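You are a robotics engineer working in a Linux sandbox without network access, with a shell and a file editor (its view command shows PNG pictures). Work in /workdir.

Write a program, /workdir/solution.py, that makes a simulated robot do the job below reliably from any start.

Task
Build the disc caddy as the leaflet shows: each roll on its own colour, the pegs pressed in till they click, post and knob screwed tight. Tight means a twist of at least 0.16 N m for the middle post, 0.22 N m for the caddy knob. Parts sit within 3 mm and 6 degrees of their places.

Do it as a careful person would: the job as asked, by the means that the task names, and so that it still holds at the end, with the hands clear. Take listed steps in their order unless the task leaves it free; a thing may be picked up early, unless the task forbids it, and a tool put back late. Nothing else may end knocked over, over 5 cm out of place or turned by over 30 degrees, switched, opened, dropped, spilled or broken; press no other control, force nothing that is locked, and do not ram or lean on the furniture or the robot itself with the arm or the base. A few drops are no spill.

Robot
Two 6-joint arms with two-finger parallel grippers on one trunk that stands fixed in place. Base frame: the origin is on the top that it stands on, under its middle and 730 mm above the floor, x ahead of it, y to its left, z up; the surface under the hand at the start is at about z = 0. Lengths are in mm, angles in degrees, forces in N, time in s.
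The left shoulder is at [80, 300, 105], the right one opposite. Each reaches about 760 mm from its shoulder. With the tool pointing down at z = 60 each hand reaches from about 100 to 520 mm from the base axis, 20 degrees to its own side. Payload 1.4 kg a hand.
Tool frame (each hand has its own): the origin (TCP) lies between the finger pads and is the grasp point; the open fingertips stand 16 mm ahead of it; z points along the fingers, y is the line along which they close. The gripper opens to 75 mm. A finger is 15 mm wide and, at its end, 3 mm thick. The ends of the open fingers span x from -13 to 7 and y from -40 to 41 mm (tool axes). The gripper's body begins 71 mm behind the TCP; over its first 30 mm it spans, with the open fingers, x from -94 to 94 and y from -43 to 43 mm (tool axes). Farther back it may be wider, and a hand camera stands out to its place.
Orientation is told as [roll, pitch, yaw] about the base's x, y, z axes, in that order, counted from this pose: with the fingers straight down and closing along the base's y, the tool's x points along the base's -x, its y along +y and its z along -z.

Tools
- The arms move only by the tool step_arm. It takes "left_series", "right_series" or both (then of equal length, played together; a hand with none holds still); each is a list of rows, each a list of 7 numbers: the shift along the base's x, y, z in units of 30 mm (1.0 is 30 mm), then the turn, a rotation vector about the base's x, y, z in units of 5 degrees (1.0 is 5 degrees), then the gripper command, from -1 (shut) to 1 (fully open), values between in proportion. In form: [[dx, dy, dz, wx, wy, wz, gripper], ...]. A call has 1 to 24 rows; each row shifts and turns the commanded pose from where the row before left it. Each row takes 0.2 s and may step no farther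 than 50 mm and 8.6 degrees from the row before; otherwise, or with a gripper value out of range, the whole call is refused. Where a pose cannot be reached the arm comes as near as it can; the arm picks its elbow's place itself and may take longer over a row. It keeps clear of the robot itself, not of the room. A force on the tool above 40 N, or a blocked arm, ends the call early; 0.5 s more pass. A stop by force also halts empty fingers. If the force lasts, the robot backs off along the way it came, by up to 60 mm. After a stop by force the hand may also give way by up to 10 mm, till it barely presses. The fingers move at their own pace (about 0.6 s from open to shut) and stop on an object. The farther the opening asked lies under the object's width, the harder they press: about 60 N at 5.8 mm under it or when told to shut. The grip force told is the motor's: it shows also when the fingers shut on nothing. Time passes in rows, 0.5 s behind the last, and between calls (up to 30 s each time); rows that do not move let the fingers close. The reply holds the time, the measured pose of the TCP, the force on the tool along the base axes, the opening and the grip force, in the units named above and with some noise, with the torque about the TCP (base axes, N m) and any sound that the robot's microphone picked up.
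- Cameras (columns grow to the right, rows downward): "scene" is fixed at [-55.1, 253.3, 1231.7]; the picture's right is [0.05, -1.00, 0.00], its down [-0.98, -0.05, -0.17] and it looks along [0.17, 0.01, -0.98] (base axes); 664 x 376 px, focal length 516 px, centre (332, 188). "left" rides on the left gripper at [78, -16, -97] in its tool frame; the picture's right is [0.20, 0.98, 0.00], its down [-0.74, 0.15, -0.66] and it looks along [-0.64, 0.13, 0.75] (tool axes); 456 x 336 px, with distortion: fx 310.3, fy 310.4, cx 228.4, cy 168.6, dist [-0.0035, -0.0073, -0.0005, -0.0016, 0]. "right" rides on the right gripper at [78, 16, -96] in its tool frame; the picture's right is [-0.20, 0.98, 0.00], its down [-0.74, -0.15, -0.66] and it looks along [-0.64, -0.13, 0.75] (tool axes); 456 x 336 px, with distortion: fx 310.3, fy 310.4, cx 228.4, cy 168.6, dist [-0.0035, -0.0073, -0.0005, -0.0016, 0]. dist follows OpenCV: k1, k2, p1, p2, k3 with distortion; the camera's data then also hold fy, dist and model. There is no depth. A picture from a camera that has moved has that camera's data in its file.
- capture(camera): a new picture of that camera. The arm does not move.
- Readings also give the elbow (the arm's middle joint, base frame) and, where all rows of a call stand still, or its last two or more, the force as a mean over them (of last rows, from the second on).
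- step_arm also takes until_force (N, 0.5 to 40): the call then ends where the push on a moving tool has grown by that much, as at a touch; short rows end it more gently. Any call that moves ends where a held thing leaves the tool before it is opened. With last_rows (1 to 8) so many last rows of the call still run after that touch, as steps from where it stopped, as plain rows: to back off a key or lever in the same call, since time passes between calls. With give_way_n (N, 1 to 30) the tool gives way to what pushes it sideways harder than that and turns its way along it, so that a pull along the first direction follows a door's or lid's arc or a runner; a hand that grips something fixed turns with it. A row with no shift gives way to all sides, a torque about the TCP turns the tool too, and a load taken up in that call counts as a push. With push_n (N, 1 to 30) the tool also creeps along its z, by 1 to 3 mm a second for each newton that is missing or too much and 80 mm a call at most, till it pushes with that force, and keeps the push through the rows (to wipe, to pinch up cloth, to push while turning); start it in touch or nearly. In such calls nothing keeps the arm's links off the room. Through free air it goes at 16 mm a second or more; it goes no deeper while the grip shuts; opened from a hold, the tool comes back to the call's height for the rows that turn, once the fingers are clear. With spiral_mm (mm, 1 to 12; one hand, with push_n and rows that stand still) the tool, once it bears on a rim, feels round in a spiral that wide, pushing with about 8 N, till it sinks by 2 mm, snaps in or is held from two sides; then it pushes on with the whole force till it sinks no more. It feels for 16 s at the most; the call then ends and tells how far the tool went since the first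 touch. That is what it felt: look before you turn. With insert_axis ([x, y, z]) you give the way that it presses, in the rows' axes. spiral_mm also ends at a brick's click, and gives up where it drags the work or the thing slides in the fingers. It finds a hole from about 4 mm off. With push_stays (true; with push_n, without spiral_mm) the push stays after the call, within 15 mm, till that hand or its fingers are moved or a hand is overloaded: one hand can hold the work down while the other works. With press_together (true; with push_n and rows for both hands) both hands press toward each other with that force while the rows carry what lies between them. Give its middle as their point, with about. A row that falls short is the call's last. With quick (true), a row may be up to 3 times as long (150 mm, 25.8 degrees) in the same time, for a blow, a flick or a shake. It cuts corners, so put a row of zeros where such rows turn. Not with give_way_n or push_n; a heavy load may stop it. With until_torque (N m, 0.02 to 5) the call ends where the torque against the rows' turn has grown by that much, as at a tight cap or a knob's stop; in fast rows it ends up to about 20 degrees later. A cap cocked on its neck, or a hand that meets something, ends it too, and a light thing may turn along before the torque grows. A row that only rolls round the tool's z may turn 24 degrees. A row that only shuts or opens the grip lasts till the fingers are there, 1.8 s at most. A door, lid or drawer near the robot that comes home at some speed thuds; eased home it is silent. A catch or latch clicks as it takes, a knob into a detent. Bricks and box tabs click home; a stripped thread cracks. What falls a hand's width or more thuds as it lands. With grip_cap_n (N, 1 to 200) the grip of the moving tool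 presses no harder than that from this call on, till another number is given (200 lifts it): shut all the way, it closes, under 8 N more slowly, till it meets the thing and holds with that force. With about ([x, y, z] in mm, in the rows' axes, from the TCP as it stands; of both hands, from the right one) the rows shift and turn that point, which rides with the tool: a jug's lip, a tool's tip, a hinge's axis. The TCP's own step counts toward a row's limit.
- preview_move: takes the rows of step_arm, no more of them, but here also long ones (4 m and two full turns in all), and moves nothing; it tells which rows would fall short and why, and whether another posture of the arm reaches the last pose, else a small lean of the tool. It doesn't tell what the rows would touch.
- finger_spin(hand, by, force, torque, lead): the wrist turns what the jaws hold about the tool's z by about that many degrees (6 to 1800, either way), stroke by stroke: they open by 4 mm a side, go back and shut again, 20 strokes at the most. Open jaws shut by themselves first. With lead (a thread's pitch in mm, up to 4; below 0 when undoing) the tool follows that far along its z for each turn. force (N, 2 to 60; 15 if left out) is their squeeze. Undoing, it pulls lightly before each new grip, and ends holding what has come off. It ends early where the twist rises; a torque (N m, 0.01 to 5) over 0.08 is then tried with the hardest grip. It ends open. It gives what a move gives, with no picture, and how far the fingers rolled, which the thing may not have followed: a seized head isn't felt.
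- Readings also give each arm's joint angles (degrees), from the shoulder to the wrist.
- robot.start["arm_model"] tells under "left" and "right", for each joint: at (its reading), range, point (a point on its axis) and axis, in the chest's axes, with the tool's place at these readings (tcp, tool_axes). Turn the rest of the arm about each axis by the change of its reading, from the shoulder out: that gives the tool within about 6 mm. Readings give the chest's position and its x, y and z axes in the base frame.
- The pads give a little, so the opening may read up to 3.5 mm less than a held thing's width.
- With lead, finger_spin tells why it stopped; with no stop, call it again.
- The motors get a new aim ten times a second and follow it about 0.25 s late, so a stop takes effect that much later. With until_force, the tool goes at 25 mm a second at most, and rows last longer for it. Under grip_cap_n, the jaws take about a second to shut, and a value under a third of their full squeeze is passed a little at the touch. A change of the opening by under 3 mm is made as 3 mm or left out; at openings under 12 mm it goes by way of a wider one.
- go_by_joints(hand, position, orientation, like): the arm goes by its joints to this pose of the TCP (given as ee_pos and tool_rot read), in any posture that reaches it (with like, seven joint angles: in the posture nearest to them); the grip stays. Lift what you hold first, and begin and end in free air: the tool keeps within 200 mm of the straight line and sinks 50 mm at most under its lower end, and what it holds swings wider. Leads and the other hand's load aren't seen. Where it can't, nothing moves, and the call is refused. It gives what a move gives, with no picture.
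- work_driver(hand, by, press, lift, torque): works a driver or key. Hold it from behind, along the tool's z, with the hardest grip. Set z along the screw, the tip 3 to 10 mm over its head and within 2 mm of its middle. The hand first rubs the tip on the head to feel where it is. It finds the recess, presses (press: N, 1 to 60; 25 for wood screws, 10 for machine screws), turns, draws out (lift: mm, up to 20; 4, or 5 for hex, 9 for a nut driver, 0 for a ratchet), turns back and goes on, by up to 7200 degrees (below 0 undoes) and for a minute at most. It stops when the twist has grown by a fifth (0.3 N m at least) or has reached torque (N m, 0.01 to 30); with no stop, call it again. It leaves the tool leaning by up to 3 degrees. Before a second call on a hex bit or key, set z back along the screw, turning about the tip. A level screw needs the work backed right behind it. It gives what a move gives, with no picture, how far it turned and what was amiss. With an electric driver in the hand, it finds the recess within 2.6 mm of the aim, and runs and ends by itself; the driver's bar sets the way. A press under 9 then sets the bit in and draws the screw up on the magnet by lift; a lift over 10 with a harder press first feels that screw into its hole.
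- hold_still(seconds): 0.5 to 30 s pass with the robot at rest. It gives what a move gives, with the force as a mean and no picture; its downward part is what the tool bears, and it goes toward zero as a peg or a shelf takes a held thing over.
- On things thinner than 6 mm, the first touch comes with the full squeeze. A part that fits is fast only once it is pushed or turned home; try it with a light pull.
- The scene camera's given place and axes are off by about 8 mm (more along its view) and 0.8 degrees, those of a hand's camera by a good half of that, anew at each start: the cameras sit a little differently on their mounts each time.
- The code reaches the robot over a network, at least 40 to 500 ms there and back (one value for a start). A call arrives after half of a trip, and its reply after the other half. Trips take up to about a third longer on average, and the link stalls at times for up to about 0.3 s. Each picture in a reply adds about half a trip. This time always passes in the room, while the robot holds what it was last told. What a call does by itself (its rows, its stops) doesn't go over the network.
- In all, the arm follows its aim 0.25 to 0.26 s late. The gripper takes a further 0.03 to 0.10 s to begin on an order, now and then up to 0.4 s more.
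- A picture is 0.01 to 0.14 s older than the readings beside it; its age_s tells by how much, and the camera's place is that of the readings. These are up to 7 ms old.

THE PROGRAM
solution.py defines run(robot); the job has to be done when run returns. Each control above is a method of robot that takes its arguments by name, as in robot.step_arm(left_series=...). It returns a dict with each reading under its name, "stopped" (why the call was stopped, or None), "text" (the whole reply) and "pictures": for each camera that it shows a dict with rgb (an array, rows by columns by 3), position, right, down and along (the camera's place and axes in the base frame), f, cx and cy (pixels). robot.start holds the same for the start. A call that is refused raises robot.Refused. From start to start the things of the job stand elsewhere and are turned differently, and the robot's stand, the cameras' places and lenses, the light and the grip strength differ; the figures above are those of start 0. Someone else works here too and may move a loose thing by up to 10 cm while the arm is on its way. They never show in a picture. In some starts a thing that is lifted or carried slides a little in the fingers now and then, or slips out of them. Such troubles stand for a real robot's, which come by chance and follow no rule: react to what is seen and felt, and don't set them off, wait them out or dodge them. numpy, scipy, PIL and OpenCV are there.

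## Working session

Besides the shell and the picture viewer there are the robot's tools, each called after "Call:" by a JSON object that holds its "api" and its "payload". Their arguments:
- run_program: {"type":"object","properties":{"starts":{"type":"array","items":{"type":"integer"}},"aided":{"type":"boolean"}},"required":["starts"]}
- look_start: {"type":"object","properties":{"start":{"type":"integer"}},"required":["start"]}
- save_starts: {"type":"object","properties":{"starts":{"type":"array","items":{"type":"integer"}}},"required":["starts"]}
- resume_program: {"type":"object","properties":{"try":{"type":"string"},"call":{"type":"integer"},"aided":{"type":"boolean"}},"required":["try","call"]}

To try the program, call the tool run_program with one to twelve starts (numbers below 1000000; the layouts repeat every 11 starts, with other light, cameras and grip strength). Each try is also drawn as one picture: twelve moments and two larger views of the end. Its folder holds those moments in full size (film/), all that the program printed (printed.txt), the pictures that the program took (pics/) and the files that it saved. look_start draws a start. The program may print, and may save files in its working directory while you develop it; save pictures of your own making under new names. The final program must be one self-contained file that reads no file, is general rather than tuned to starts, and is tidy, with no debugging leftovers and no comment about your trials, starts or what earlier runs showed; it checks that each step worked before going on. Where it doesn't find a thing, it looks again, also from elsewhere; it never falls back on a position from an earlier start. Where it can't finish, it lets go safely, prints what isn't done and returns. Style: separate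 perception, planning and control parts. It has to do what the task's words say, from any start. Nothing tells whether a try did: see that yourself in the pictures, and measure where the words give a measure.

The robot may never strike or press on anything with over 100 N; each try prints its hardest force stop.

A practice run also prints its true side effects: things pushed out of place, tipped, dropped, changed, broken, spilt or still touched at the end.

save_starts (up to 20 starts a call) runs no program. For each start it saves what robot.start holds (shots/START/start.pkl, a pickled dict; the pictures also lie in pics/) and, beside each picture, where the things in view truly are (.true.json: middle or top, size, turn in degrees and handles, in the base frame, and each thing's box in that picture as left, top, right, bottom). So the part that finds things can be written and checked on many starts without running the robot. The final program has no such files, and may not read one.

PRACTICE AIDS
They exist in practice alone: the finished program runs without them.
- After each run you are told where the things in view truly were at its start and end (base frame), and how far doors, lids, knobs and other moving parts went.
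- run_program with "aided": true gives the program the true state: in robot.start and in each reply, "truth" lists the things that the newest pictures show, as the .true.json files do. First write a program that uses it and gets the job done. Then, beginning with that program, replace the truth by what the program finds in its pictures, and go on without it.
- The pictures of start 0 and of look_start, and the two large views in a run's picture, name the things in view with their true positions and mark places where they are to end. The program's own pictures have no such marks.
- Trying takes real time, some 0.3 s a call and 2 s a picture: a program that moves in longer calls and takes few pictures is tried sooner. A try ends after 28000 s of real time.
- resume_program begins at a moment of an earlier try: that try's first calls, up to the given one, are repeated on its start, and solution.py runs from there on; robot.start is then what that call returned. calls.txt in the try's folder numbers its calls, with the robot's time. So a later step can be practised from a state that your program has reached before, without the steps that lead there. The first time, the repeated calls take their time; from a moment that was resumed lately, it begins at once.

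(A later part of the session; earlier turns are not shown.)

View /workdir/tmp/m0.png

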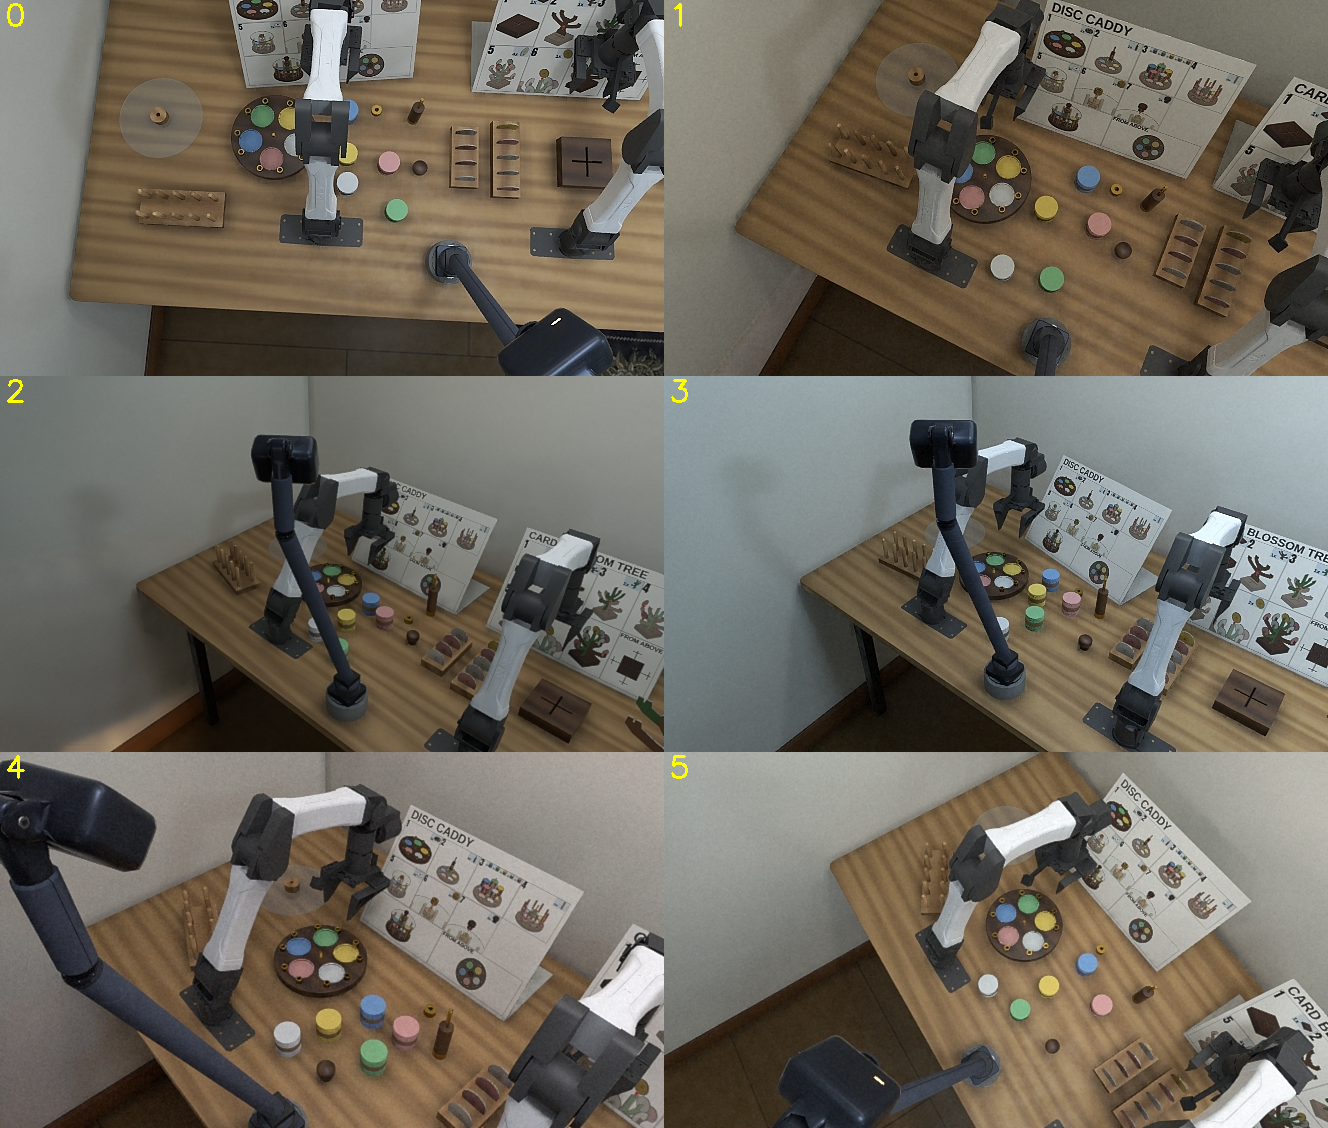

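View /workdir/tmp/m6.png

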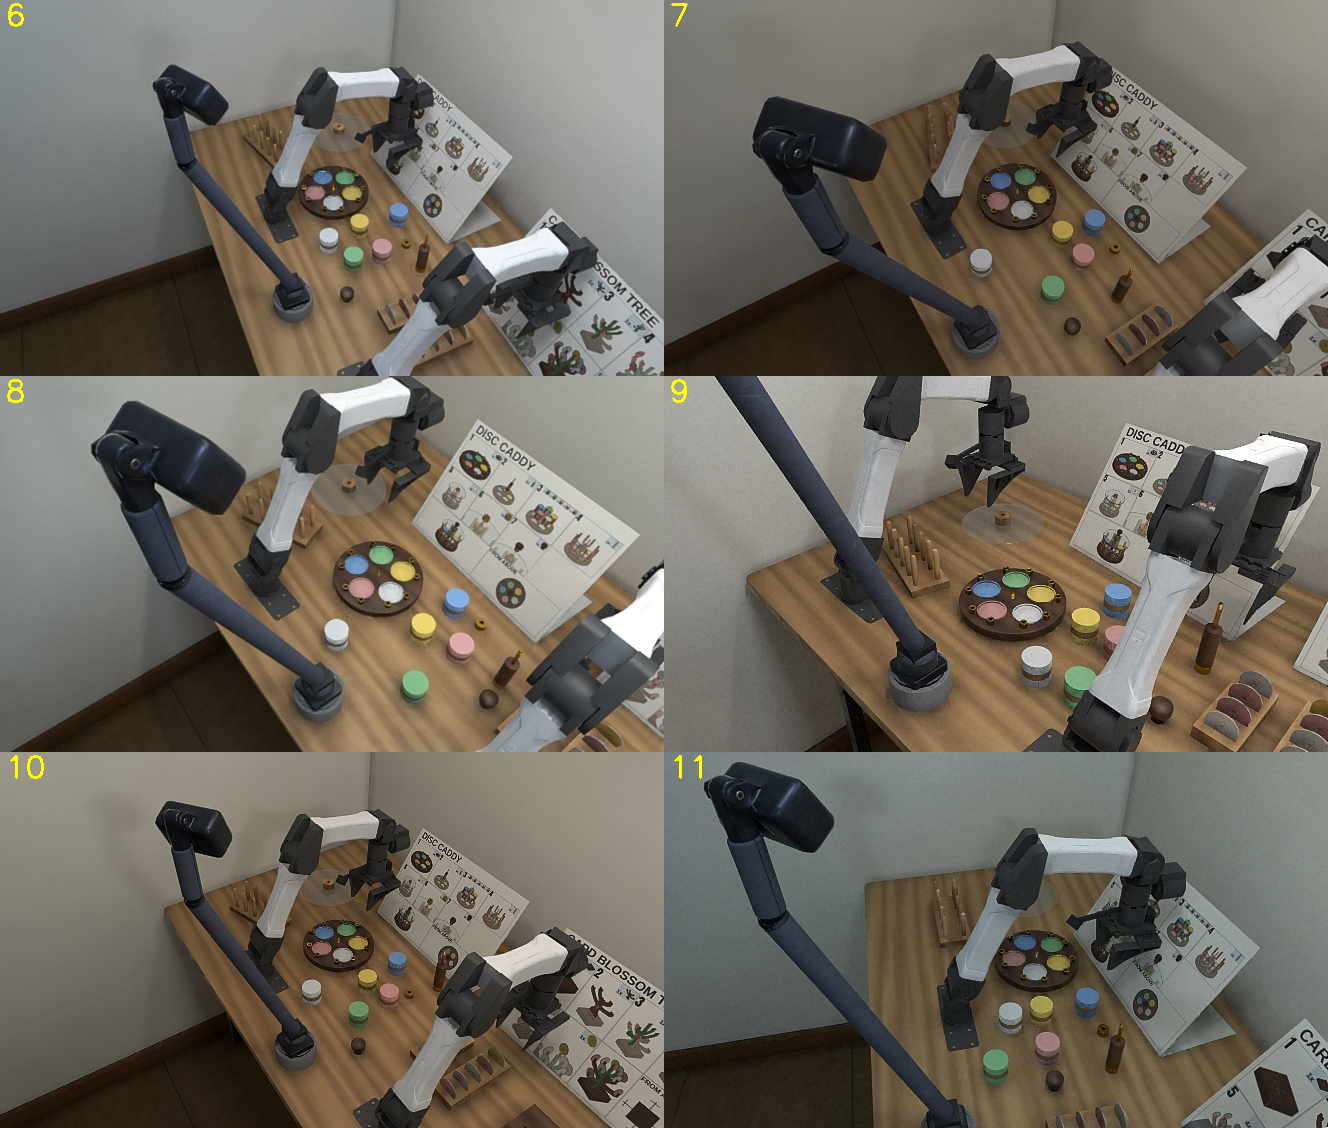

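```bash
cd /workdir; cat > explib.py <<'EOF'
import numpy as np, cv2, pickle, time
from scipy.spatial.transform import Rotation as Rot
R0=np.diag([-1.,1.,-1.])
def rpy2R(rpy): return Rot.from_euler('xyz',rpy,degrees=True).as_matrix()@R0
def R2rpy(R): return Rot.from_matrix(R@R0.T).as_euler('xyz',degrees=True)
class Arm:
    def __init__(s,robot,hand):
        s.r=robot; s.h=hand; s.last=robot.start
        s.p=np.array(robot.start[hand+'_ee_pos'],float); s.R=rpy2R(robot.start[hand+'_tool_rot']); s.g=1.0
    def pos(s): return np.array(s.last[s.h+'_ee_pos'])
    def rot(s): return rpy2R(s.last[s.h+'_tool_rot'])
    def step(s,rows,**kw):
        s.last=s.r.step_arm(**{s.h+'_series':rows},**kw); return s.last
    def go(s,p,rpy=None,g=None,v=40,**kw):
        R=s.R if rpy is None else rpy2R(rpy)
        if g is not None: s.g=g
        d=np.array(p,float)-s.p; w=Rot.from_matrix(R@s.R.T).as_rotvec(degrees=True)
        n=max(1,int(np.ceil(max(np.linalg.norm(d)/v,np.linalg.norm(w)/8))))
        rows=[list(d/n/30)+list(w/n/5)+[s.g]]*n
        for i in range(0,n,24): r=s.step(rows[i:i+24],**kw)
        s.p=np.array(p,float); s.R=R
        return r
EOF
cat explib.py > solution.py; cat >> solution.py <<'EOF'
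def run(robot):
    a=Arm(robot,'left')
    r=a.go([330,296,250]); print(r['text'], r.keys(), r['pictures'].keys())
    r=a.go([300,200,250],[0,-20,-15]); print(r['text'])
    r=robot.capture(camera='left'); print(r['text'], r.keys())
    r=a.go([370,150,230],[0,-20,-15]); print(r['text'])
    r=robot.capture(camera='left')
    r=a.go([370,40,230],[0,-20,-15]); print(r['text'])
    r=robot.capture(camera='left')
    r=a.go([370,150,160],[0,-10,-15]); print(r['text'])
    r=robot.capture(camera='left')
    r=a.go([370,250,200],[0,-10,-15]); print(r['text'])
    r=robot.capture(camera='left')
    r=a.go([270,160,150],[0,20,-15]); print(r['text'])
    r=robot.capture(camera='left')
    r=robot.capture(camera='scene')
EOF
```

```text
(no output)
```

Call:
{"api": "run_program", "payload": {"starts": [8]}}

```text
start 8: the program ran to its end; ended at 10 s after 14 calls; force stops 0; side effects: none; picture: runs/003_start8/film.png
truly, at the start (base frame, mm): caddy base middle [283.0, 153.0, 18.0], turned -83.0 degrees; disc roll middle [295.0, -97.0, 24.0], turned 89.0 degrees; disc roll middle [106.0, 83.0, 24.0], turned 96.0 degrees; disc roll middle [264.0, -15.0, 24.0], turned 115.0 degrees; disc roll middle [159.0, -103.0, 24.0], turned 69.0 degrees; disc roll middle [368.0, -12.0, 24.0], turned 88.0 degrees; caddy lid middle [419.0, 441.0, 13.0], turned 86.0 degrees; brass collar middle [385.0, -79.0, 8.0], turned 109.0 degrees; guide peg middle [146.0, 507.0, 48.0], turned 112.0 degrees; guide peg middle [161.0, 470.0, 48.0], turned 112.0 degrees; guide peg middle [207.0, 359.0, 48.0], turned 112.0 degrees; guide peg middle [190.0, 525.0, 48.0], turned 112.0 degrees; guide peg middle [205.0, 488.0, 48.0], turned 112.0 degrees; guide peg middle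 [251.0, 377.0, 48.0], turned 112.0 degrees; middle post middle [316.0, -195.0, 72.0], turned 84.0 degrees; caddy knob middle [261.0, -208.0, 19.0], turned 105.0 degrees
truly, at the end (base frame, mm): caddy base middle [283.0, 153.0, 18.0], turned -83.0 degrees; disc roll middle [295.0, -97.0, 24.0], turned 89.0 degrees; disc roll middle [106.0, 83.0, 24.0], turned 96.0 degrees; disc roll middle [264.0, -15.0, 24.0], turned 115.0 degrees; disc roll middle [159.0, -103.0, 24.0], turned 69.0 degrees; disc roll middle [368.0, -12.0, 24.0], turned 88.0 degrees; caddy lid middle [419.0, 441.0, 13.0], turned 86.0 degrees; brass collar middle [385.0, -79.0, 8.0], turned 109.0 degrees; guide peg middle [146.0, 507.0, 48.0], turned 112.0 degrees; guide peg middle [161.0, 470.0, 48.0], turned 112.0 degrees; guide peg middle [176.0, 433.0, 48.0], turned 112.0 degrees; guide peg middle [190.0, 525.0, 48.0], turned 112.0 degrees; guide peg middle [205.0, 488.0, 48.0], turned 112.0 degrees; guide peg middle [221.0, 451.0, 48.0], turned 112.0 degrees; middle post middle [316.0, -195.0, 72.0], turned 84.0 degrees; caddy knob middle [261.0, -208.0, 19.0], turned 105.0 degrees
]
right_opening: 74.9
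right_finger_force: 0.1
right_joint angles: [0.4, 25.9, 0.0, 73.6, 82.1, 89.7, 0.4]
right_elbow: [195.0, -299.0, 343.1]
left joints allow a turn about the tool's z of: [140.0, -100.0]
chest position: [-0.0, 0.1, 104.8]
chest axes: [[1.0, 0.0, 0.0], [0.0, 1.0, 0.0], [0.0, 0.0, 1.0]]
time: 6.9
left_ee_pos: [420.3, 150.5, 66.8]
left_tool_rot: [0.3, -10.1, -14.8]
left_ft_force: [1.4, -1.3, 0.3]
left_wrist_torque: [0.01, -0.02, 0.08]
left_opening: 74.9
left_finger_force: 0.0
left_joint angles: [22.4, 27.2, 0.0, 83.1, 59.7, 91.7, 7.5]
left_elbow: [189.9, 245.8, 340.0]
right_ee_pos: [396.3, -296.5, 122.2]
right_tool_rot: [0.3, 1.6, 0.0]
right_ft_force: [-0.3, -0.4, -0.2]
right_wrist_torque: [0.0, -0.01, 0.03]
right_opening: 74.9
right_finger_force: 0.1
right_joint angles: [0.4, 25.9, 0.0, 73.6, 82.1, 89.7, 0.4]
right_elbow: [195.0, -299.0, 343.1]
left joints allow a turn about the tool's z of: [130.0, -110.0]
chest position: [-0.0, 0.1, 104.8]
chest axes: [[1.0, 0.0, 0.0], [0.0, 1.0, 0.0], [0.0, 0.0, 1.0]]
time: 8.3
left_ee_pos: [420.0, 251.2, 99.3]
left_tool_rot: [0.2, -9.7, -14.8]
left_ft_force: [-5.5, 0.1, -2.7]
left_wrist_torque: [0.02, -0.05, 0.08]
left_opening: 74.9
left_finger_force: 0.1
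left_joint angles: [8.1, 20.8, 0.0, 84.8, 64.8, 89.1, -6.6]
left_elbow: [172.9, 284.0, 352.0]
right_ee_pos: [396.3, -296.5, 122.2]
right_tool_rot: [0.3, 1.6, 0.0]
right_ft_force: [-0.9, 0.6, -0.3]
right_wrist_torque: [-0.02, -0.01, 0.0]
right_opening: 74.9
right_finger_force: 0.1
right_joint angles: [0.4, 25.9, 0.0, 73.6, 82.1, 89.7, 0.4]
right_elbow: [195.0, -299.0, 343.1]
left joints allow a turn about the tool's z of: [110.0, -130.0]
chest position: [-0.0, 0.1, 104.8]
chest axes: [[1.0, 0.0, 0.0], [0.0, 1.0, 0.0], [0.0, 0.0, 1.0]]
time: 9.9
left_ee_pos: [321.4, 162.5, 56.2]
left_tool_rot: [-0.1, 19.4, -15.2]
left_ft_force: [-6.1, 3.2, -1.0]
left_wrist_torque: [0.0, -0.06, -0.13]
left_opening: 74.9
left_finger_force: 0.0
left_joint angles: [24.6, 34.2, 0.0, 82.1, 82.8, 86.7, 8.9]
left_elbow: [212.9, 230.0, 323.1]
right_ee_pos: [396.3, -296.6, 122.2]
right_tool_rot: [0.3, 1.6, 0.0]
right_ft_force: [0.1, 0.4, -0.1]
right_wrist_torque: [-0.04, 0.04, 0.0]
right_opening: 74.9
right_finger_force: 0.0
right_joint angles: [0.4, 25.9, 0.0, 73.6, 82.1, 89.7, 0.4]
right_elbow: [195.0, -299.0, 343.1]
left joints allow a turn about the tool's z of: [130.0, -110.0]
chest position: [-0.0, 0.1, 104.8]
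chest axes: [[1.0, 0.0, 0.0], [0.0, 1.0, 0.0], [0.0, 0.0, 1.0]]
```

```bash
cd /workdir; ls runs/003_start8 runs/003_start8/pics; grep -v -E "^right|^chest" runs/003_start8/printed.txt | head -70; cat runs/003_start8/calls.txt | cut -c1-250
```

```text
runs/003_start8:
calls.txt
film
film.png
pics
printed.txt
solution.py

runs/003_start8/pics:
000_left.json
000_left.png
000_right.json
000_right.png
000_scene.json
000_scene.png
003_left.json
003_left.png
005_left.json
005_left.png
008_left.json
008_left.png
010_left.json
010_left.png
012_left.json
012_left.png
014_left.json
014_left.png
015_scene.json
015_scene.png
time: 1.0
left_ee_pos: [382.4, 296.5, 153.8]
left_tool_rot: [-0.3, 1.1, 0.1]
left_ft_force: [-0.9, -0.4, -1.0]
left_wrist_torque: [-0.01, -0.05, 0.06]
left_opening: 74.9
left_finger_force: 0.0
left_joint angles: [0.4, 23.0, 0.0, 70.5, 87.7, 89.7, 0.4]
left_elbow: [183.1, 298.9, 348.0]
left hand out of reach, approached as far as the arm can: row 2 (row 2: joint 4 at its end (1 is at the shoulder); short by 36.0 mm and 0.0 degrees)
left joints allow a turn about the tool's z of: [120.0, -120.0]
time: 2.4
left_ee_pos: [352.4, 201.5, 156.4]
left_tool_rot: [-0.4, -19.8, -14.8]
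left_ft_force: [2.5, 0.1, 1.0]
left_wrist_torque: [0.01, 0.12, -0.08]
left_opening: 74.9
left_finger_force: 0.1
left_joint angles: [18.5, -0.4, 0.0, 97.7, 62.9, 90.8, 3.5]
left_elbow: [77.0, 294.1, 369.1]
left joints allow a turn about the tool's z of: [130.0, -120.0]
taken dict_keys(['stopped', 'text', 'taken', 'pictures'])
time: 3.8
left_ee_pos: [420.4, 152.7, 136.1]
left_tool_rot: [-0.3, -20.0, -15.2]
left_ft_force: [-6.6, 3.9, -4.5]
left_wrist_torque: [0.01, -0.03, -0.06]
left_opening: 74.9
left_finger_force: 0.1
left_joint angles: [22.4, 17.0, 0.0, 82.4, 60.8, 92.2, 6.8]
left_elbow: [150.2, 263.1, 358.1]
left joints allow a turn about the tool's z of: [130.0, -110.0]
time: 5.3
left_ee_pos: [419.2, 40.3, 136.9]
left_tool_rot: [-0.4, -20.2, -15.2]
left_ft_force: [-8.1, 5.4, -3.7]
left_wrist_torque: [-0.06, -0.06, -0.12]
left_opening: 74.9
left_finger_force: 0.1
left_joint angles: [36.5, 30.9, 0.0, 62.3, 67.8, 96.9, 20.1]
left_elbow: [185.1, 207.9, 332.1]
left joints allow a turn about the tool's z of: [140.0, -100.0]
time: 6.9
left_ee_pos: [420.3, 150.5, 66.8]
left_tool_rot: [0.3, -10.1, -14.8]
left_ft_force: [1.4, -1.3, 0.3]
left_wrist_torque: [0.01, -0.02, 0.08]
left_opening: 74.9
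left_finger_force: 0.0
left_joint angles: [22.4, 27.2, 0.0, 83.1, 59.7, 91.7, 7.5]
left_elbow: [189.9, 245.8, 340.0]
left joints allow a turn about the tool's z of: [130.0, -110.0]
time: 8.3
left_ee_pos: [420.0, 251.2, 99.3]
left_tool_rot: [0.2, -9.7, -14.8]
left_ft_force: [-5.5, 0.1, -2.7]
left_wrist_torque: [0.02, -0.05, 0.08]
left_opening: 74.9
left_finger_force: 0.1
left_joint angles: [8.1, 20.8, 0.0, 84.8, 64.8, 89.1, -6.6]
left_elbow: [172.9, 284.0, 352.0]
left joints allow a turn about the tool's z of: [110.0, -130.0]
time: 9.9
left_ee_pos: [321.4, 162.5, 56.2]
left_tool_rot: [-0.1, 19.4, -15.2]
left_ft_force: [-6.1, 3.2, -1.0]
left_wrist_torque: [0.0, -0.06, -0.13]
left_opening: 74.9
left_finger_force: 0.0
left_joint angles: [24.6, 34.2, 0.0, 82.1, 82.8, 86.7, 8.9]
1 1.0 s step_arm
2 2.4 s step_arm
3 2.5 s capture
4 3.8 s step_arm
5 4.0 s capture
6 5.3 s step_arm
7 5.4 s capture
8 6.9 s step_arm
9 7.0 s capture
10 8.3 s step_arm
11 8.4 s capture
12 9.9 s step_arm
13 10.1 s capture
14 10.2 s capture
```

View /workdir/runs/003_start8/film.png

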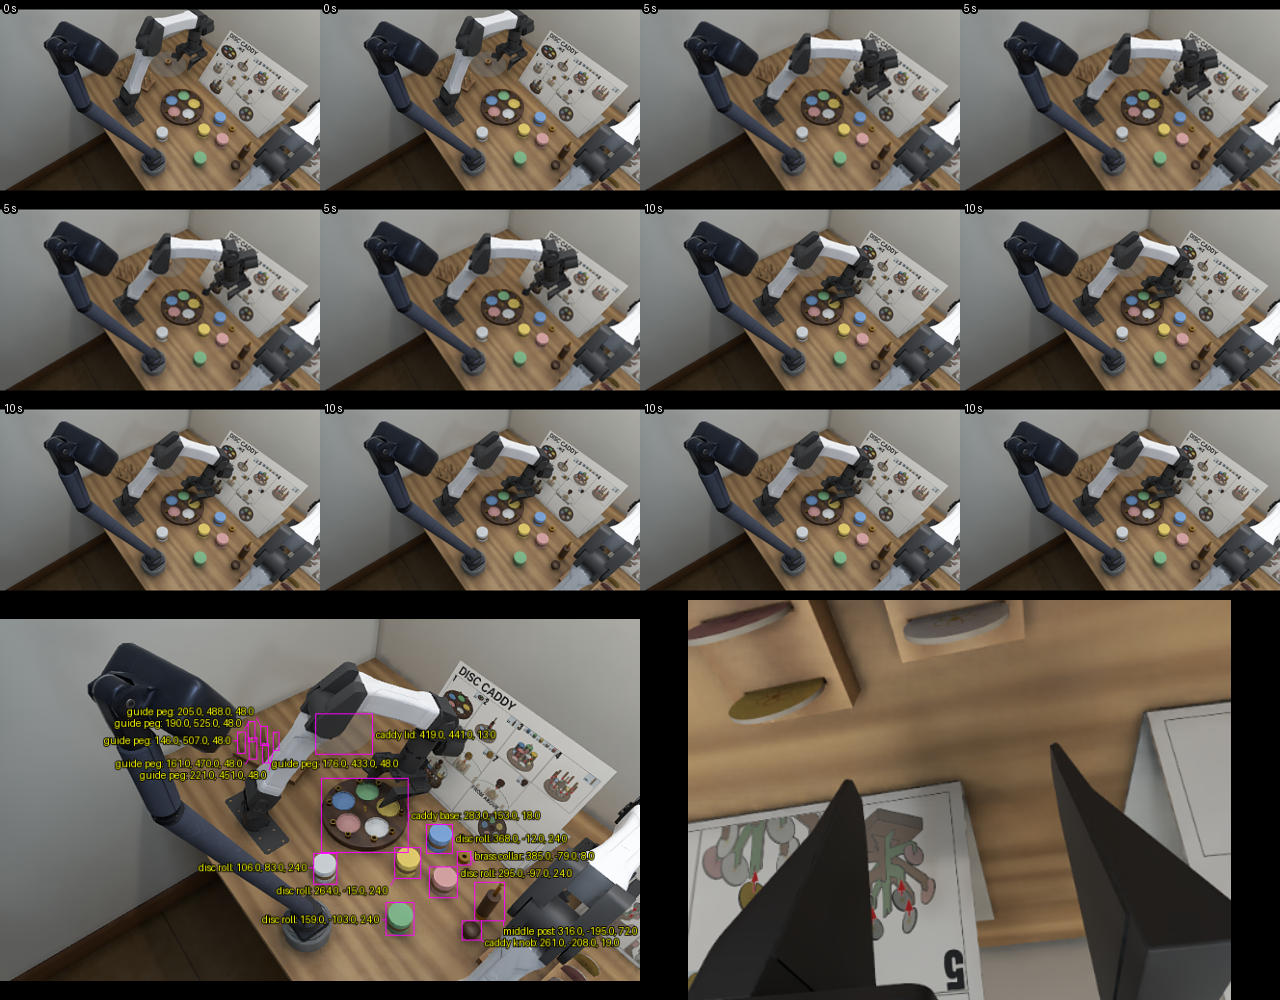

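```bash
cd /workdir; python3 -c "
import cv2,numpy as np
ims=[cv2.rotate(cv2.imread(f'runs/003_start8/pics/{n:03d}_left.png'),cv2.ROTATE_180) for n in (3,5,8,10,12,14)]
cv2.imwrite('tmp/a.png',np.vstack([np.hstack(ims[:3]),np.hstack(ims[3:])]))
import pickle
s=pickle.load(open('shots/4/start.pkl','rb'))
im=s['pictures']['scene']['rgb'][:,:,::-1]
cv2.imwrite('tmp/b.png',cv2.resize(im[40:270,340:600],None,fx=4,fy=4,interpolation=cv2.INTER_CUBIC))
"
```

```text
(no output)
```

View /workdir/tmp/a.png

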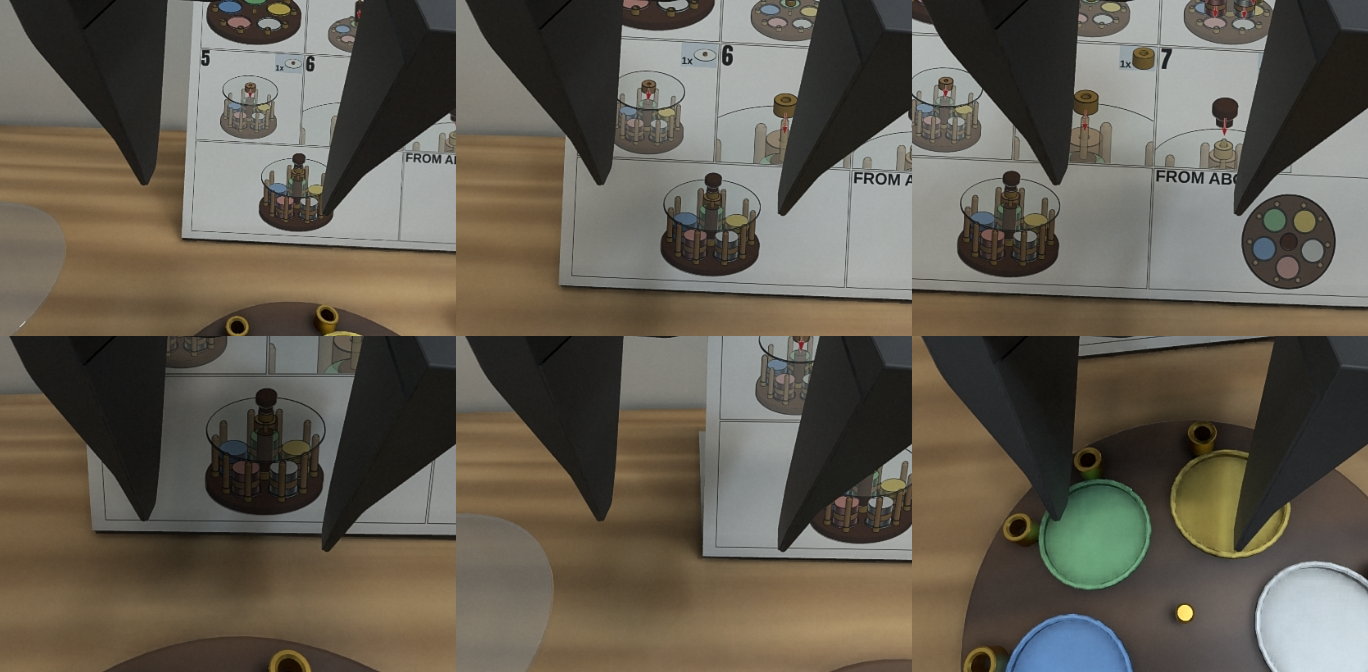

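View /workdir/tmp/b.png

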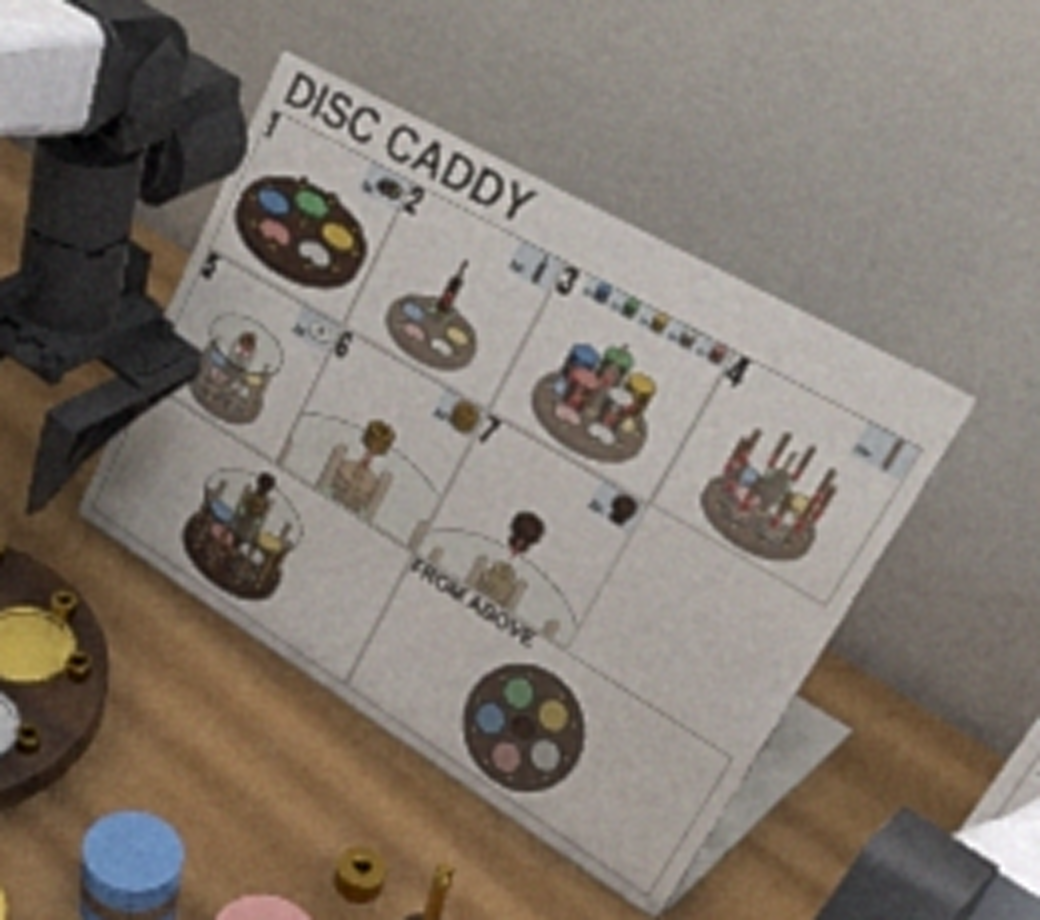

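```bash
cd /workdir; cat > kin0.py <<'EOF'
import pickle, numpy as np
from scipy.spatial.transform import Rotation as Rot
from explib import *
np.set_printoptions(precision=3,suppress=True,linewidth=150)
IDX=[0,1,3,4,5,6]
def model(s,h):
    m=s['arm_model'][h]; c=np.array(s['chest position'])
    return dict(at=np.array(m['at'])[IDX],pt=np.array(m['point'])[IDX]+c,ax=np.array(m['axis'])[IDX],tcp=np.array(m['tcp'])+c,R=np.array(m['tool_axes']).T,rng=np.array(m['range'])[IDX])
def fk(m,q):
    R=np.eye(3);t=np.zeros(3); out=[]
    for i in range(6):
        a=m['ax'][i]/np.linalg.norm(m['ax'][i])
        out.append((R@m['pt'][i]+t,R@a))
        Ri=Rot.from_rotvec(a*np.radians(q[i]-m['at'][i])).as_matrix()
        t=R@(m['pt'][i]-Ri@m['pt'][i])+t; R=R@Ri
    return R@m['tcp']+t,R@m['R'],out
if __name__=='__main__':
  for st in (0,8,3):
    s=pickle.load(open(f'shots/{st}/start.pkl','rb'))
    for h in ('left','right'):
        m=model(s,h)
        p,R,o=fk(m,[0,0,90,90,90,0])
        print(st,h,p,R2rpy(R), s['chest position'])
        if st==0:
          for a in o: print('   ',a[0],a[1])
  s=pickle.load(open(f'shots/8/start.pkl','rb')); m=model(s,'left')
  for q,pp in [([18.5,-0.4,97.7,62.9,90.8,3.5],[352.4, 201.5, 156.4]),([36.5, 30.9, 62.3, 67.8, 96.9, 20.1],[419.2, 40.3, 136.9]),([24.6, 34.2, 82.1, 82.8, 86.7, 8.9],[321.4, 162.5, 56.2])]:
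    p,R,o=fk(m,q); print(p-pp,R2rpy(R))
EOF
python3 kin0.py
```

```text
0 left [281.162 300.013 188.452] [0.003 0.012 0.001] [0.2, -0.0, 104.8]
    [ 60.2 300.   63.9] [ 0.  0. -1.]
    [ 80.201 299.947 104.8  ] [-0.  1.  0.]
    [ 80.151 299.975 368.841] [-0.  1. -0.]
    [325.204 300.016 428.793] [-0.  1. -0.]
    [364.698 299.996 354.817] [ 1.  0. -0.]
    [325.16  300.057 319.478] [ 0. -0.  1.]
0 right [ 281.12  -299.978  188.517] [ 0.006  0.01  -0.007] [0.2, -0.0, 104.8]
    [  60.2 -300.    63.9] [0. 0. 1.]
    [  80.201 -299.933  104.8  ] [0. 1. 0.]
    [  80.175 -299.995  368.807] [ 0.  1. -0.]
    [ 325.242 -299.963  428.846] [ 0.  1. -0.]
    [ 364.723 -300.016  354.817] [-1.  0.  0.]
    [ 325.217 -300.04   319.524] [-0.  0. -1.]
8 left [281.002 300.102 188.461] [-0.005  0.008  0.004] [-0.0, 0.1, 104.8]
8 right [ 281.038 -299.863  188.497] [0.004 0.003 0.002] [-0.0, 0.1, 104.8]
3 left [280.927 299.989 188.755] [-0.007  0.004 -0.   ] [-0.0, 0.0, 105.0]
3 right [ 280.935 -299.998  188.757] [ 0.001 -0.002  0.003] [-0.0, 0.0, 105.0]
[ 0.389  0.251 -0.255] [ -0.467 -19.802 -14.776]
[-0.194  0.332 -0.602] [ -0.321 -20.158 -15.185]
[ 0.116 -0.133 -0.065] [ -0.191  19.381 -15.172]
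```

```bash
cd /workdir; cat > explib.py <<'EOF'
import numpy as np, cv2, pickle, time
from scipy.spatial.transform import Rotation as Rot
np.set_printoptions(precision=2,suppress=True,linewidth=170)
R0=np.diag([-1.,1.,-1.])
def Rx(a): c,s=np.cos(np.radians(a)),np.sin(np.radians(a)); return np.array([[1,0,0],[0,c,-s],[0,s,c]])
def Ry(a): c,s=np.cos(np.radians(a)),np.sin(np.radians(a)); return np.array([[c,0,s],[0,1,0],[-s,0,c]])
def Rz(a): c,s=np.cos(np.radians(a)),np.sin(np.radians(a)); return np.array([[c,-s,0],[s,c,0],[0,0,1]])
def rpy2R(rpy): return Rot.from_euler('xyz',rpy,degrees=True).as_matrix()@R0
def R2rpy(R): return Rot.from_matrix(R@R0.T).as_euler('xyz',degrees=True)
LIM=np.array([[-148,173],[-88,118],[2,175],[-88,88],[2,178],[-118,118]],float)
IDX=[0,1,3,4,5,6]
def side(h): return 1. if h=='left' else -1.
def fk(h,q,full=False):
    s=side(h); o=[];ax=[]
    p=np.array([60.,300*s,105.]); o.append(p); ax.append(np.array([0,0,-s]))
    R=Rz(-s*q[0]); p=p+R@[20,0,0]; o.append(p); ax.append(R[:,1])
    R=R@Ry(q[1]); p=p+R@[0,0,264]; o.append(p); ax.append(R[:,1])
    R=R@Ry(q[2]-90); p=p+R@[245,0,60]; o.append(p); ax.append(R[:,1])
    R=R@Ry(q[3]-90); p=p+R@[0,0,-74]; o.append(p); ax.append(s*R[:,0])
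    R=R@Rx(s*(q[4]-90)); o.append(p); ax.append(s*R[:,2])
    R=R@Rz(s*q[5]); p=p+R@[-44.05,0,-166.3]
    return (p,R@R0,np.array(o),np.array(ax)) if full else (p,R@R0)
def jac(h,q):
    p,R,o,ax=fk(h,q,True)
    return np.vstack([np.cross(ax,p-o).T,ax.T])
def ik(h,p,R):
    s=side(h); w=np.array(p,float)-R@[44.05,0,166.3]-[60.,300*s,105.]
    a=np.degrees(np.arctan2(w[1],w[0]))
    b,c,d=Rot.from_matrix(Rz(-a)@R@R0.T).as_euler('YXZ',degrees=True)
    u=Rz(-a)@w+Ry(b)@[0,0,74]-[20,0,0]
    L=np.hypot(u[0],u[2]); f=np.hypot(245,60)
    ce=(L*L-264**2-f*f)/(2*264*f)
    if abs(ce)>1: return None
    e=np.arccos(ce)
    q2=np.degrees(np.arctan2(u[0],u[2])-np.arctan2(f*np.sin(e),264+f*np.cos(e)))
    q3=np.degrees(e+np.arctan2(60,245))
    return np.array([-s*a,q2,q3,b+180-q2-q3,90+s*c,s*d])
def margin(h,p,R):
    q=ik(h,p,R)
    return -99 if q is None else min((q-LIM[:,0]).min(),(LIM[:,1]-q).min())
CAM={'left':(np.array([78,-16,-97.]),np.array([[.2,.98,0],[-.74,.15,-.66],[-.64,.13,.75]]).T),
     'right':(np.array([78,16,-96.]),np.array([[-.2,.98,0],[-.74,-.15,-.66],[-.64,-.13,.75]]).T)}
LOG=[]
class Arm:
    def __init__(s,robot,hand):
        s.r=robot; s.h=hand; s.last=robot.start
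        s.p=np.array(robot.start[hand+'_ee_pos'],float); s.R=rpy2R(robot.start[hand+'_tool_rot']); s.g=1.0
    def pos(s): return np.array(s.last[s.h+'_ee_pos'])
    def rot(s): return rpy2R(s.last[s.h+'_tool_rot'])
    def q(s): return np.array(s.last[s.h+'_joint angles'])[IDX]
    def F(s): return np.array(s.last[s.h+'_ft_force'])
    def T(s): return np.array(s.last[s.h+'_wrist_torque'])
    def tau(s): return jac(s.h,s.q()).T@np.r_[s.F()/1000,s.T()]
    def note(s,r,tag=''):
        s.last=r
        LOG.append(dict(kind='move',hand=s.h,tag=tag,cp=s.p.copy(),cR=s.R.copy(),r={k:v for k,v in r.items() if k!='pictures'}))
        ex=[l for l in r['text'].split('\n') if not l.startswith(('left_','right_','chest','time','left joints','right joints'))]
        if ex or r['stopped']: print('  !',r['stopped'],ex)
        return r
    def step(s,rows,**kw):
        rows=[[float(x) for x in r] for r in rows]
        for r in rows:
            s.p=s.p+30*np.array(r[:3]); s.R=Rot.from_rotvec(5*np.array(r[3:6]),degrees=True).as_matrix()@s.R
        return s.note(s.r.step_arm(**{s.h+'_series':rows},**kw))
    def go(s,p,R=None,g=None,v=40,still=0,joint=False,**kw):
        if R is None: R=s.R
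        elif np.ndim(R)==1: R=rpy2R(R)
        if g is not None: s.g=g
        p=np.array(p,float)
        assert margin(s.h,p,R)>0,(p,R2rpy(R),ik(s.h,p,R))
        if joint:
            q0=ik(s.h,s.p,s.R); q1=ik(s.h,p,R)
            n=1
            while True:
                P=[fk(s.h,q0+(q1-q0)*t) for t in np.linspace(0,1,n+1)]
                rows=[list((b[0]-a[0])/30)+list(Rot.from_matrix(b[1]@a[1].T).as_rotvec(degrees=True)/5)+[s.g] for a,b in zip(P,P[1:])]
                A=np.array(rows)
                if np.linalg.norm(A[:,:3],axis=1).max()*30<v and np.linalg.norm(A[:,3:6],axis=1).max()*5<8: break
                n+=1
        else:
            d=p-s.p; w=Rot.from_matrix(R@s.R.T).as_rotvec(degrees=True)
            n=max(1,int(np.ceil(max(np.linalg.norm(d)/v,np.linalg.norm(w)/8))))
            rows=[list(d/n/30)+list(w/n/5)+[s.g]]*n
        rows=rows+[[0]*6+[s.g]]*still
        for i in range(0,len(rows),24): r=s.step(rows[i:i+24],**kw)
        return r
    def shot(s,tag='',cam=None):
        r=s.r.capture(camera=cam or s.h); pic=r['pictures'][cam or s.h]
        LOG.append(dict(kind='shot',hand=s.h,cam=cam or s.h,tag=tag,cp=s.p.copy(),cR=s.R.copy(),pic=pic,truth=r.get('truth'),r={k:v for k,v in s.last.items() if k!='pictures'}))
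        return pic
    def show(s,tag=''):
        qc=ik(s.h,s.p,s.R)
        print(tag,'t',s.last['time'],'pos',s.pos(),'err',s.pos()-s.p,'dq',s.q()-qc,'F',s.F(),'tau',s.tau(),'op',s.last[s.h+'_opening'],s.last[s.h+'_finger_force'])
def save(): pickle.dump(LOG,open('log.pkl','wb'))
def view_pose(h,target,dist,az,el,roll=0,aim=(0,-0.25)):
    """tool pose whose camera sees target from dist, looking along azimuth az, el below horizon"""
    cp,cR=CAM[h]
    u,_,vt=np.linalg.svd(cR); cR=u@vt
    ray=cR@np.array([aim[0],aim[1],1.]); ray/=np.linalg.norm(ray)
    e0=np.degrees(np.arcsin(ray[2])); a0=np.degrees(np.arctan2(ray[1],-ray[0]))
    R=Rz(az)@Ry(el-e0)@Rz(-a0)@R0
    d=R@ray
    R=Rot.from_rotvec(d*roll,degrees=True).as_matrix()@R
    return np.array(target)-d*dist-R@cp,R
EOF
python3 - <<'EOF'
from explib import *
import pickle
for i in range(20):
    s=pickle.load(open(f'shots/{i}/start.pkl','rb'))
    for h in ('left','right'):
        q=np.array(s['arm_model'][h]['at'])[IDX]; p,R=fk(h,q)
        pic=s['pictures'][h]; Rc=np.array([pic['right'],pic['down'],pic['along']]).T
        if i<4: print(i,h,p-s[h+'_ee_pos'],ik(h,p,R)-q,R.T@(pic['position']-p),(R.T@Rc).T.ravel(), pic['cx'],pic['cy'],pic['dist']*100)
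rng=np.random.default_rng(0)
for dist in (200,260,330):
  for el in (40,55,70,85):
    print(dist,el,[ (az,int(view_pose('left',[283,153,20],dist,az,el)[0][2])) for az in range(-150,121,30) if margin('left',*view_pose('left',[283,153,20],dist,az,el))>2])
EOF
```

```text
0 left [-0.03 -0.02 -0.06] [ 0.  0. -0.  0.  0.  0.] [ 78.13 -15.29 -96.05] [ 0.2   0.98 -0.   -0.74  0.15 -0.66 -0.64  0.13  0.75] 228.4 168.6 [-0.35 -0.73 -0.05 -0.16  0.  ]
0 right [ 0.12 -0.02  0.08] [0. 0. 0. 0. 0. 0.] [ 78.65  15.93 -96.79] [-0.2   0.98 -0.   -0.74 -0.15 -0.66 -0.64 -0.13  0.75] 228.4 168.6 [-0.35 -0.73 -0.05 -0.16  0.  ]
1 left [-0.06 -0.22 -0.17] [-0.  0. -0.  0.  0. -0.] [ 78.96 -16.86 -95.98] [ 0.2   0.98 -0.   -0.74  0.15 -0.66 -0.64  0.13  0.75] 228.4 168.6 [-0.35 -0.73 -0.05 -0.16  0.  ]
1 right [-0.08 -0.11  0.03] [-0. -0.  0. -0.  0. -0.] [ 77.32  16.17 -96.9 ] [-0.2   0.98  0.   -0.74 -0.15 -0.66 -0.64 -0.13  0.75] 228.4 168.6 [-0.35 -0.73 -0.05 -0.16  0.  ]
2 left [-0.04  0.23 -0.12] [ 0. -0.  0. -0.  0.  0.] [ 77.85 -17.31 -95.96] [ 0.2   0.98  0.   -0.74  0.15 -0.66 -0.64  0.13  0.76] 228.4 168.6 [-0.35 -0.73 -0.05 -0.16  0.  ]
2 right [-0.13 -0.12 -0.18] [ 0.  0. -0.  0.  0.  0.] [ 78.23  17.24 -96.49] [-0.2   0.98  0.   -0.74 -0.15 -0.66 -0.64 -0.13  0.75] 228.4 168.6 [-0.35 -0.73 -0.05 -0.16  0.  ]
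3 left [-0.01  0.21 -0.07] [ 0. -0.  0.  0.  0.  0.] [ 77.43 -16.2  -96.09] [ 0.2   0.98 -0.   -0.74  0.15 -0.65 -0.64  0.13  0.76] 228.4 168.6 [-0.35 -0.73 -0.05 -0.16  0.  ]
3 right [-0.1  -0.   -0.07] [-0. -0.  0.  0.  0. -0.] [ 78.67  16.67 -96.68] [-0.21  0.98  0.   -0.74 -0.15 -0.66 -0.64 -0.13  0.76] 228.4 168.6 [-0.35 -0.73 -0.05 -0.16  0.  ]
200 40 [(-120, 90), (-90, 90), (-60, 90), (-30, 90), (0, 90), (30, 90), (60, 90)]
200 55 [(-120, 98), (-90, 98), (-60, 98), (-30, 98), (0, 98), (30, 98), (60, 98), (90, 98)]
200 70 [(-150, 101), (-120, 101), (-90, 101), (-60, 101), (-30, 101), (0, 101), (30, 101), (60, 101), (90, 101)]
200 85 [(-150, 99), (-120, 99), (-90, 99), (30, 99), (60, 99), (90, 99)]
260 40 [(-90, 128), (-60, 128), (-30, 128), (0, 128), (30, 128)]
260 55 [(-120, 147), (-90, 147), (-60, 147), (-30, 147), (0, 147), (30, 147), (60, 147)]
260 70 [(-120, 158), (30, 158), (60, 158), (90, 158)]
260 85 [(-150, 159), (60, 159), (90, 159)]
330 40 [(-60, 173), (-30, 173), (0, 173)]
330 55 []
330 70 []
330 85 []
```

```bash
cd /workdir; cat > e1.py <<'EOF'
def run(robot):
    a=Arm(robot,'left'); b=Arm(robot,'right')
    B=np.array([283,153,18.])
    a.go([330,200,150],[0,0,-15]); a.show()
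    n=0
    for dist,el,azs in [(260,55,range(-120,61,30)),(200,70,range(90,-151,-30)),(260,70,[-120,30,60,90]),(200,85,[90,60,30,-90,-120,-150]),(200,55,range(-120,61,45)),(260,40,[30,0,-30,-60,-90])]:
        for az in azs:
            p,R=view_pose('left',B,dist,az,el)
            if margin('left',p,R)<2: continue
            if abs(ik('left',p,R)-a.q()).max()>70:
                a.go([300,153,150],[0,-5,-30],joint=True)
            a.go(p,R,joint=True,still=2); a.shot('base')
    a.go([300,153,150],[0,-5,-30],joint=True)
    a.go([283,153,100],[0,0,-30],still=2); a.show('start')
    for ax in range(3):
        for sg in [1]*8+[-1]*10:
            d=np.zeros(3); d[ax]=sg*0.7
            a.go(a.p+d,still=2); a.show(f'ax{ax} {sg}')
            if ax==0 and sg==1: a.shot('base')
    a.go([283,153,150],[0,0,-30])
    for tg,t,views in [('pegs',[198,442,60],[(200,50,30),(170,55,60),(200,70,90),(170,55,0)]),('lid',[419,441,10],[(200,55,20),(130,55,20),(130,40,20)])]:
        for dist,el,az in views:
            p,R=view_pose('left',t,dist,az,el)
            if margin('left',p,R)<2: print('skip',tg,dist,el,az); continue
            print(tg,p)
            a.go(p,R,joint=True,still=2); a.shot(tg)
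    b.go([398,-296,190],[0,-20,0],joint=True)
    for tg,t,views in [('post',[316,-195,100],[(200,40,40),(200,45,10)]),('knob',[261,-208,20],[(260,55,60)]),('rolls',[295,-60,40],[(230,55,60),(180,55,60)]),('collar',[385,-79,8],[(160,55,60)])]:
        for dist,el,az in views:
            p,R=view_pose('right',t,dist,az,el)
            if margin('right',p,R)<2: print('skip',tg,dist,el,az); continue
            print(tg,p)
            if tg in('post','knob'): continue
            if b.p[2]>185: b.go([400,-60,190],[0,-20,30],joint=True)
            b.go(p,R,joint=True,still=2); b.shot(tg)
    save()
EOF
cat explib.py e1.py > solution.py
```

```text
(no output)
```

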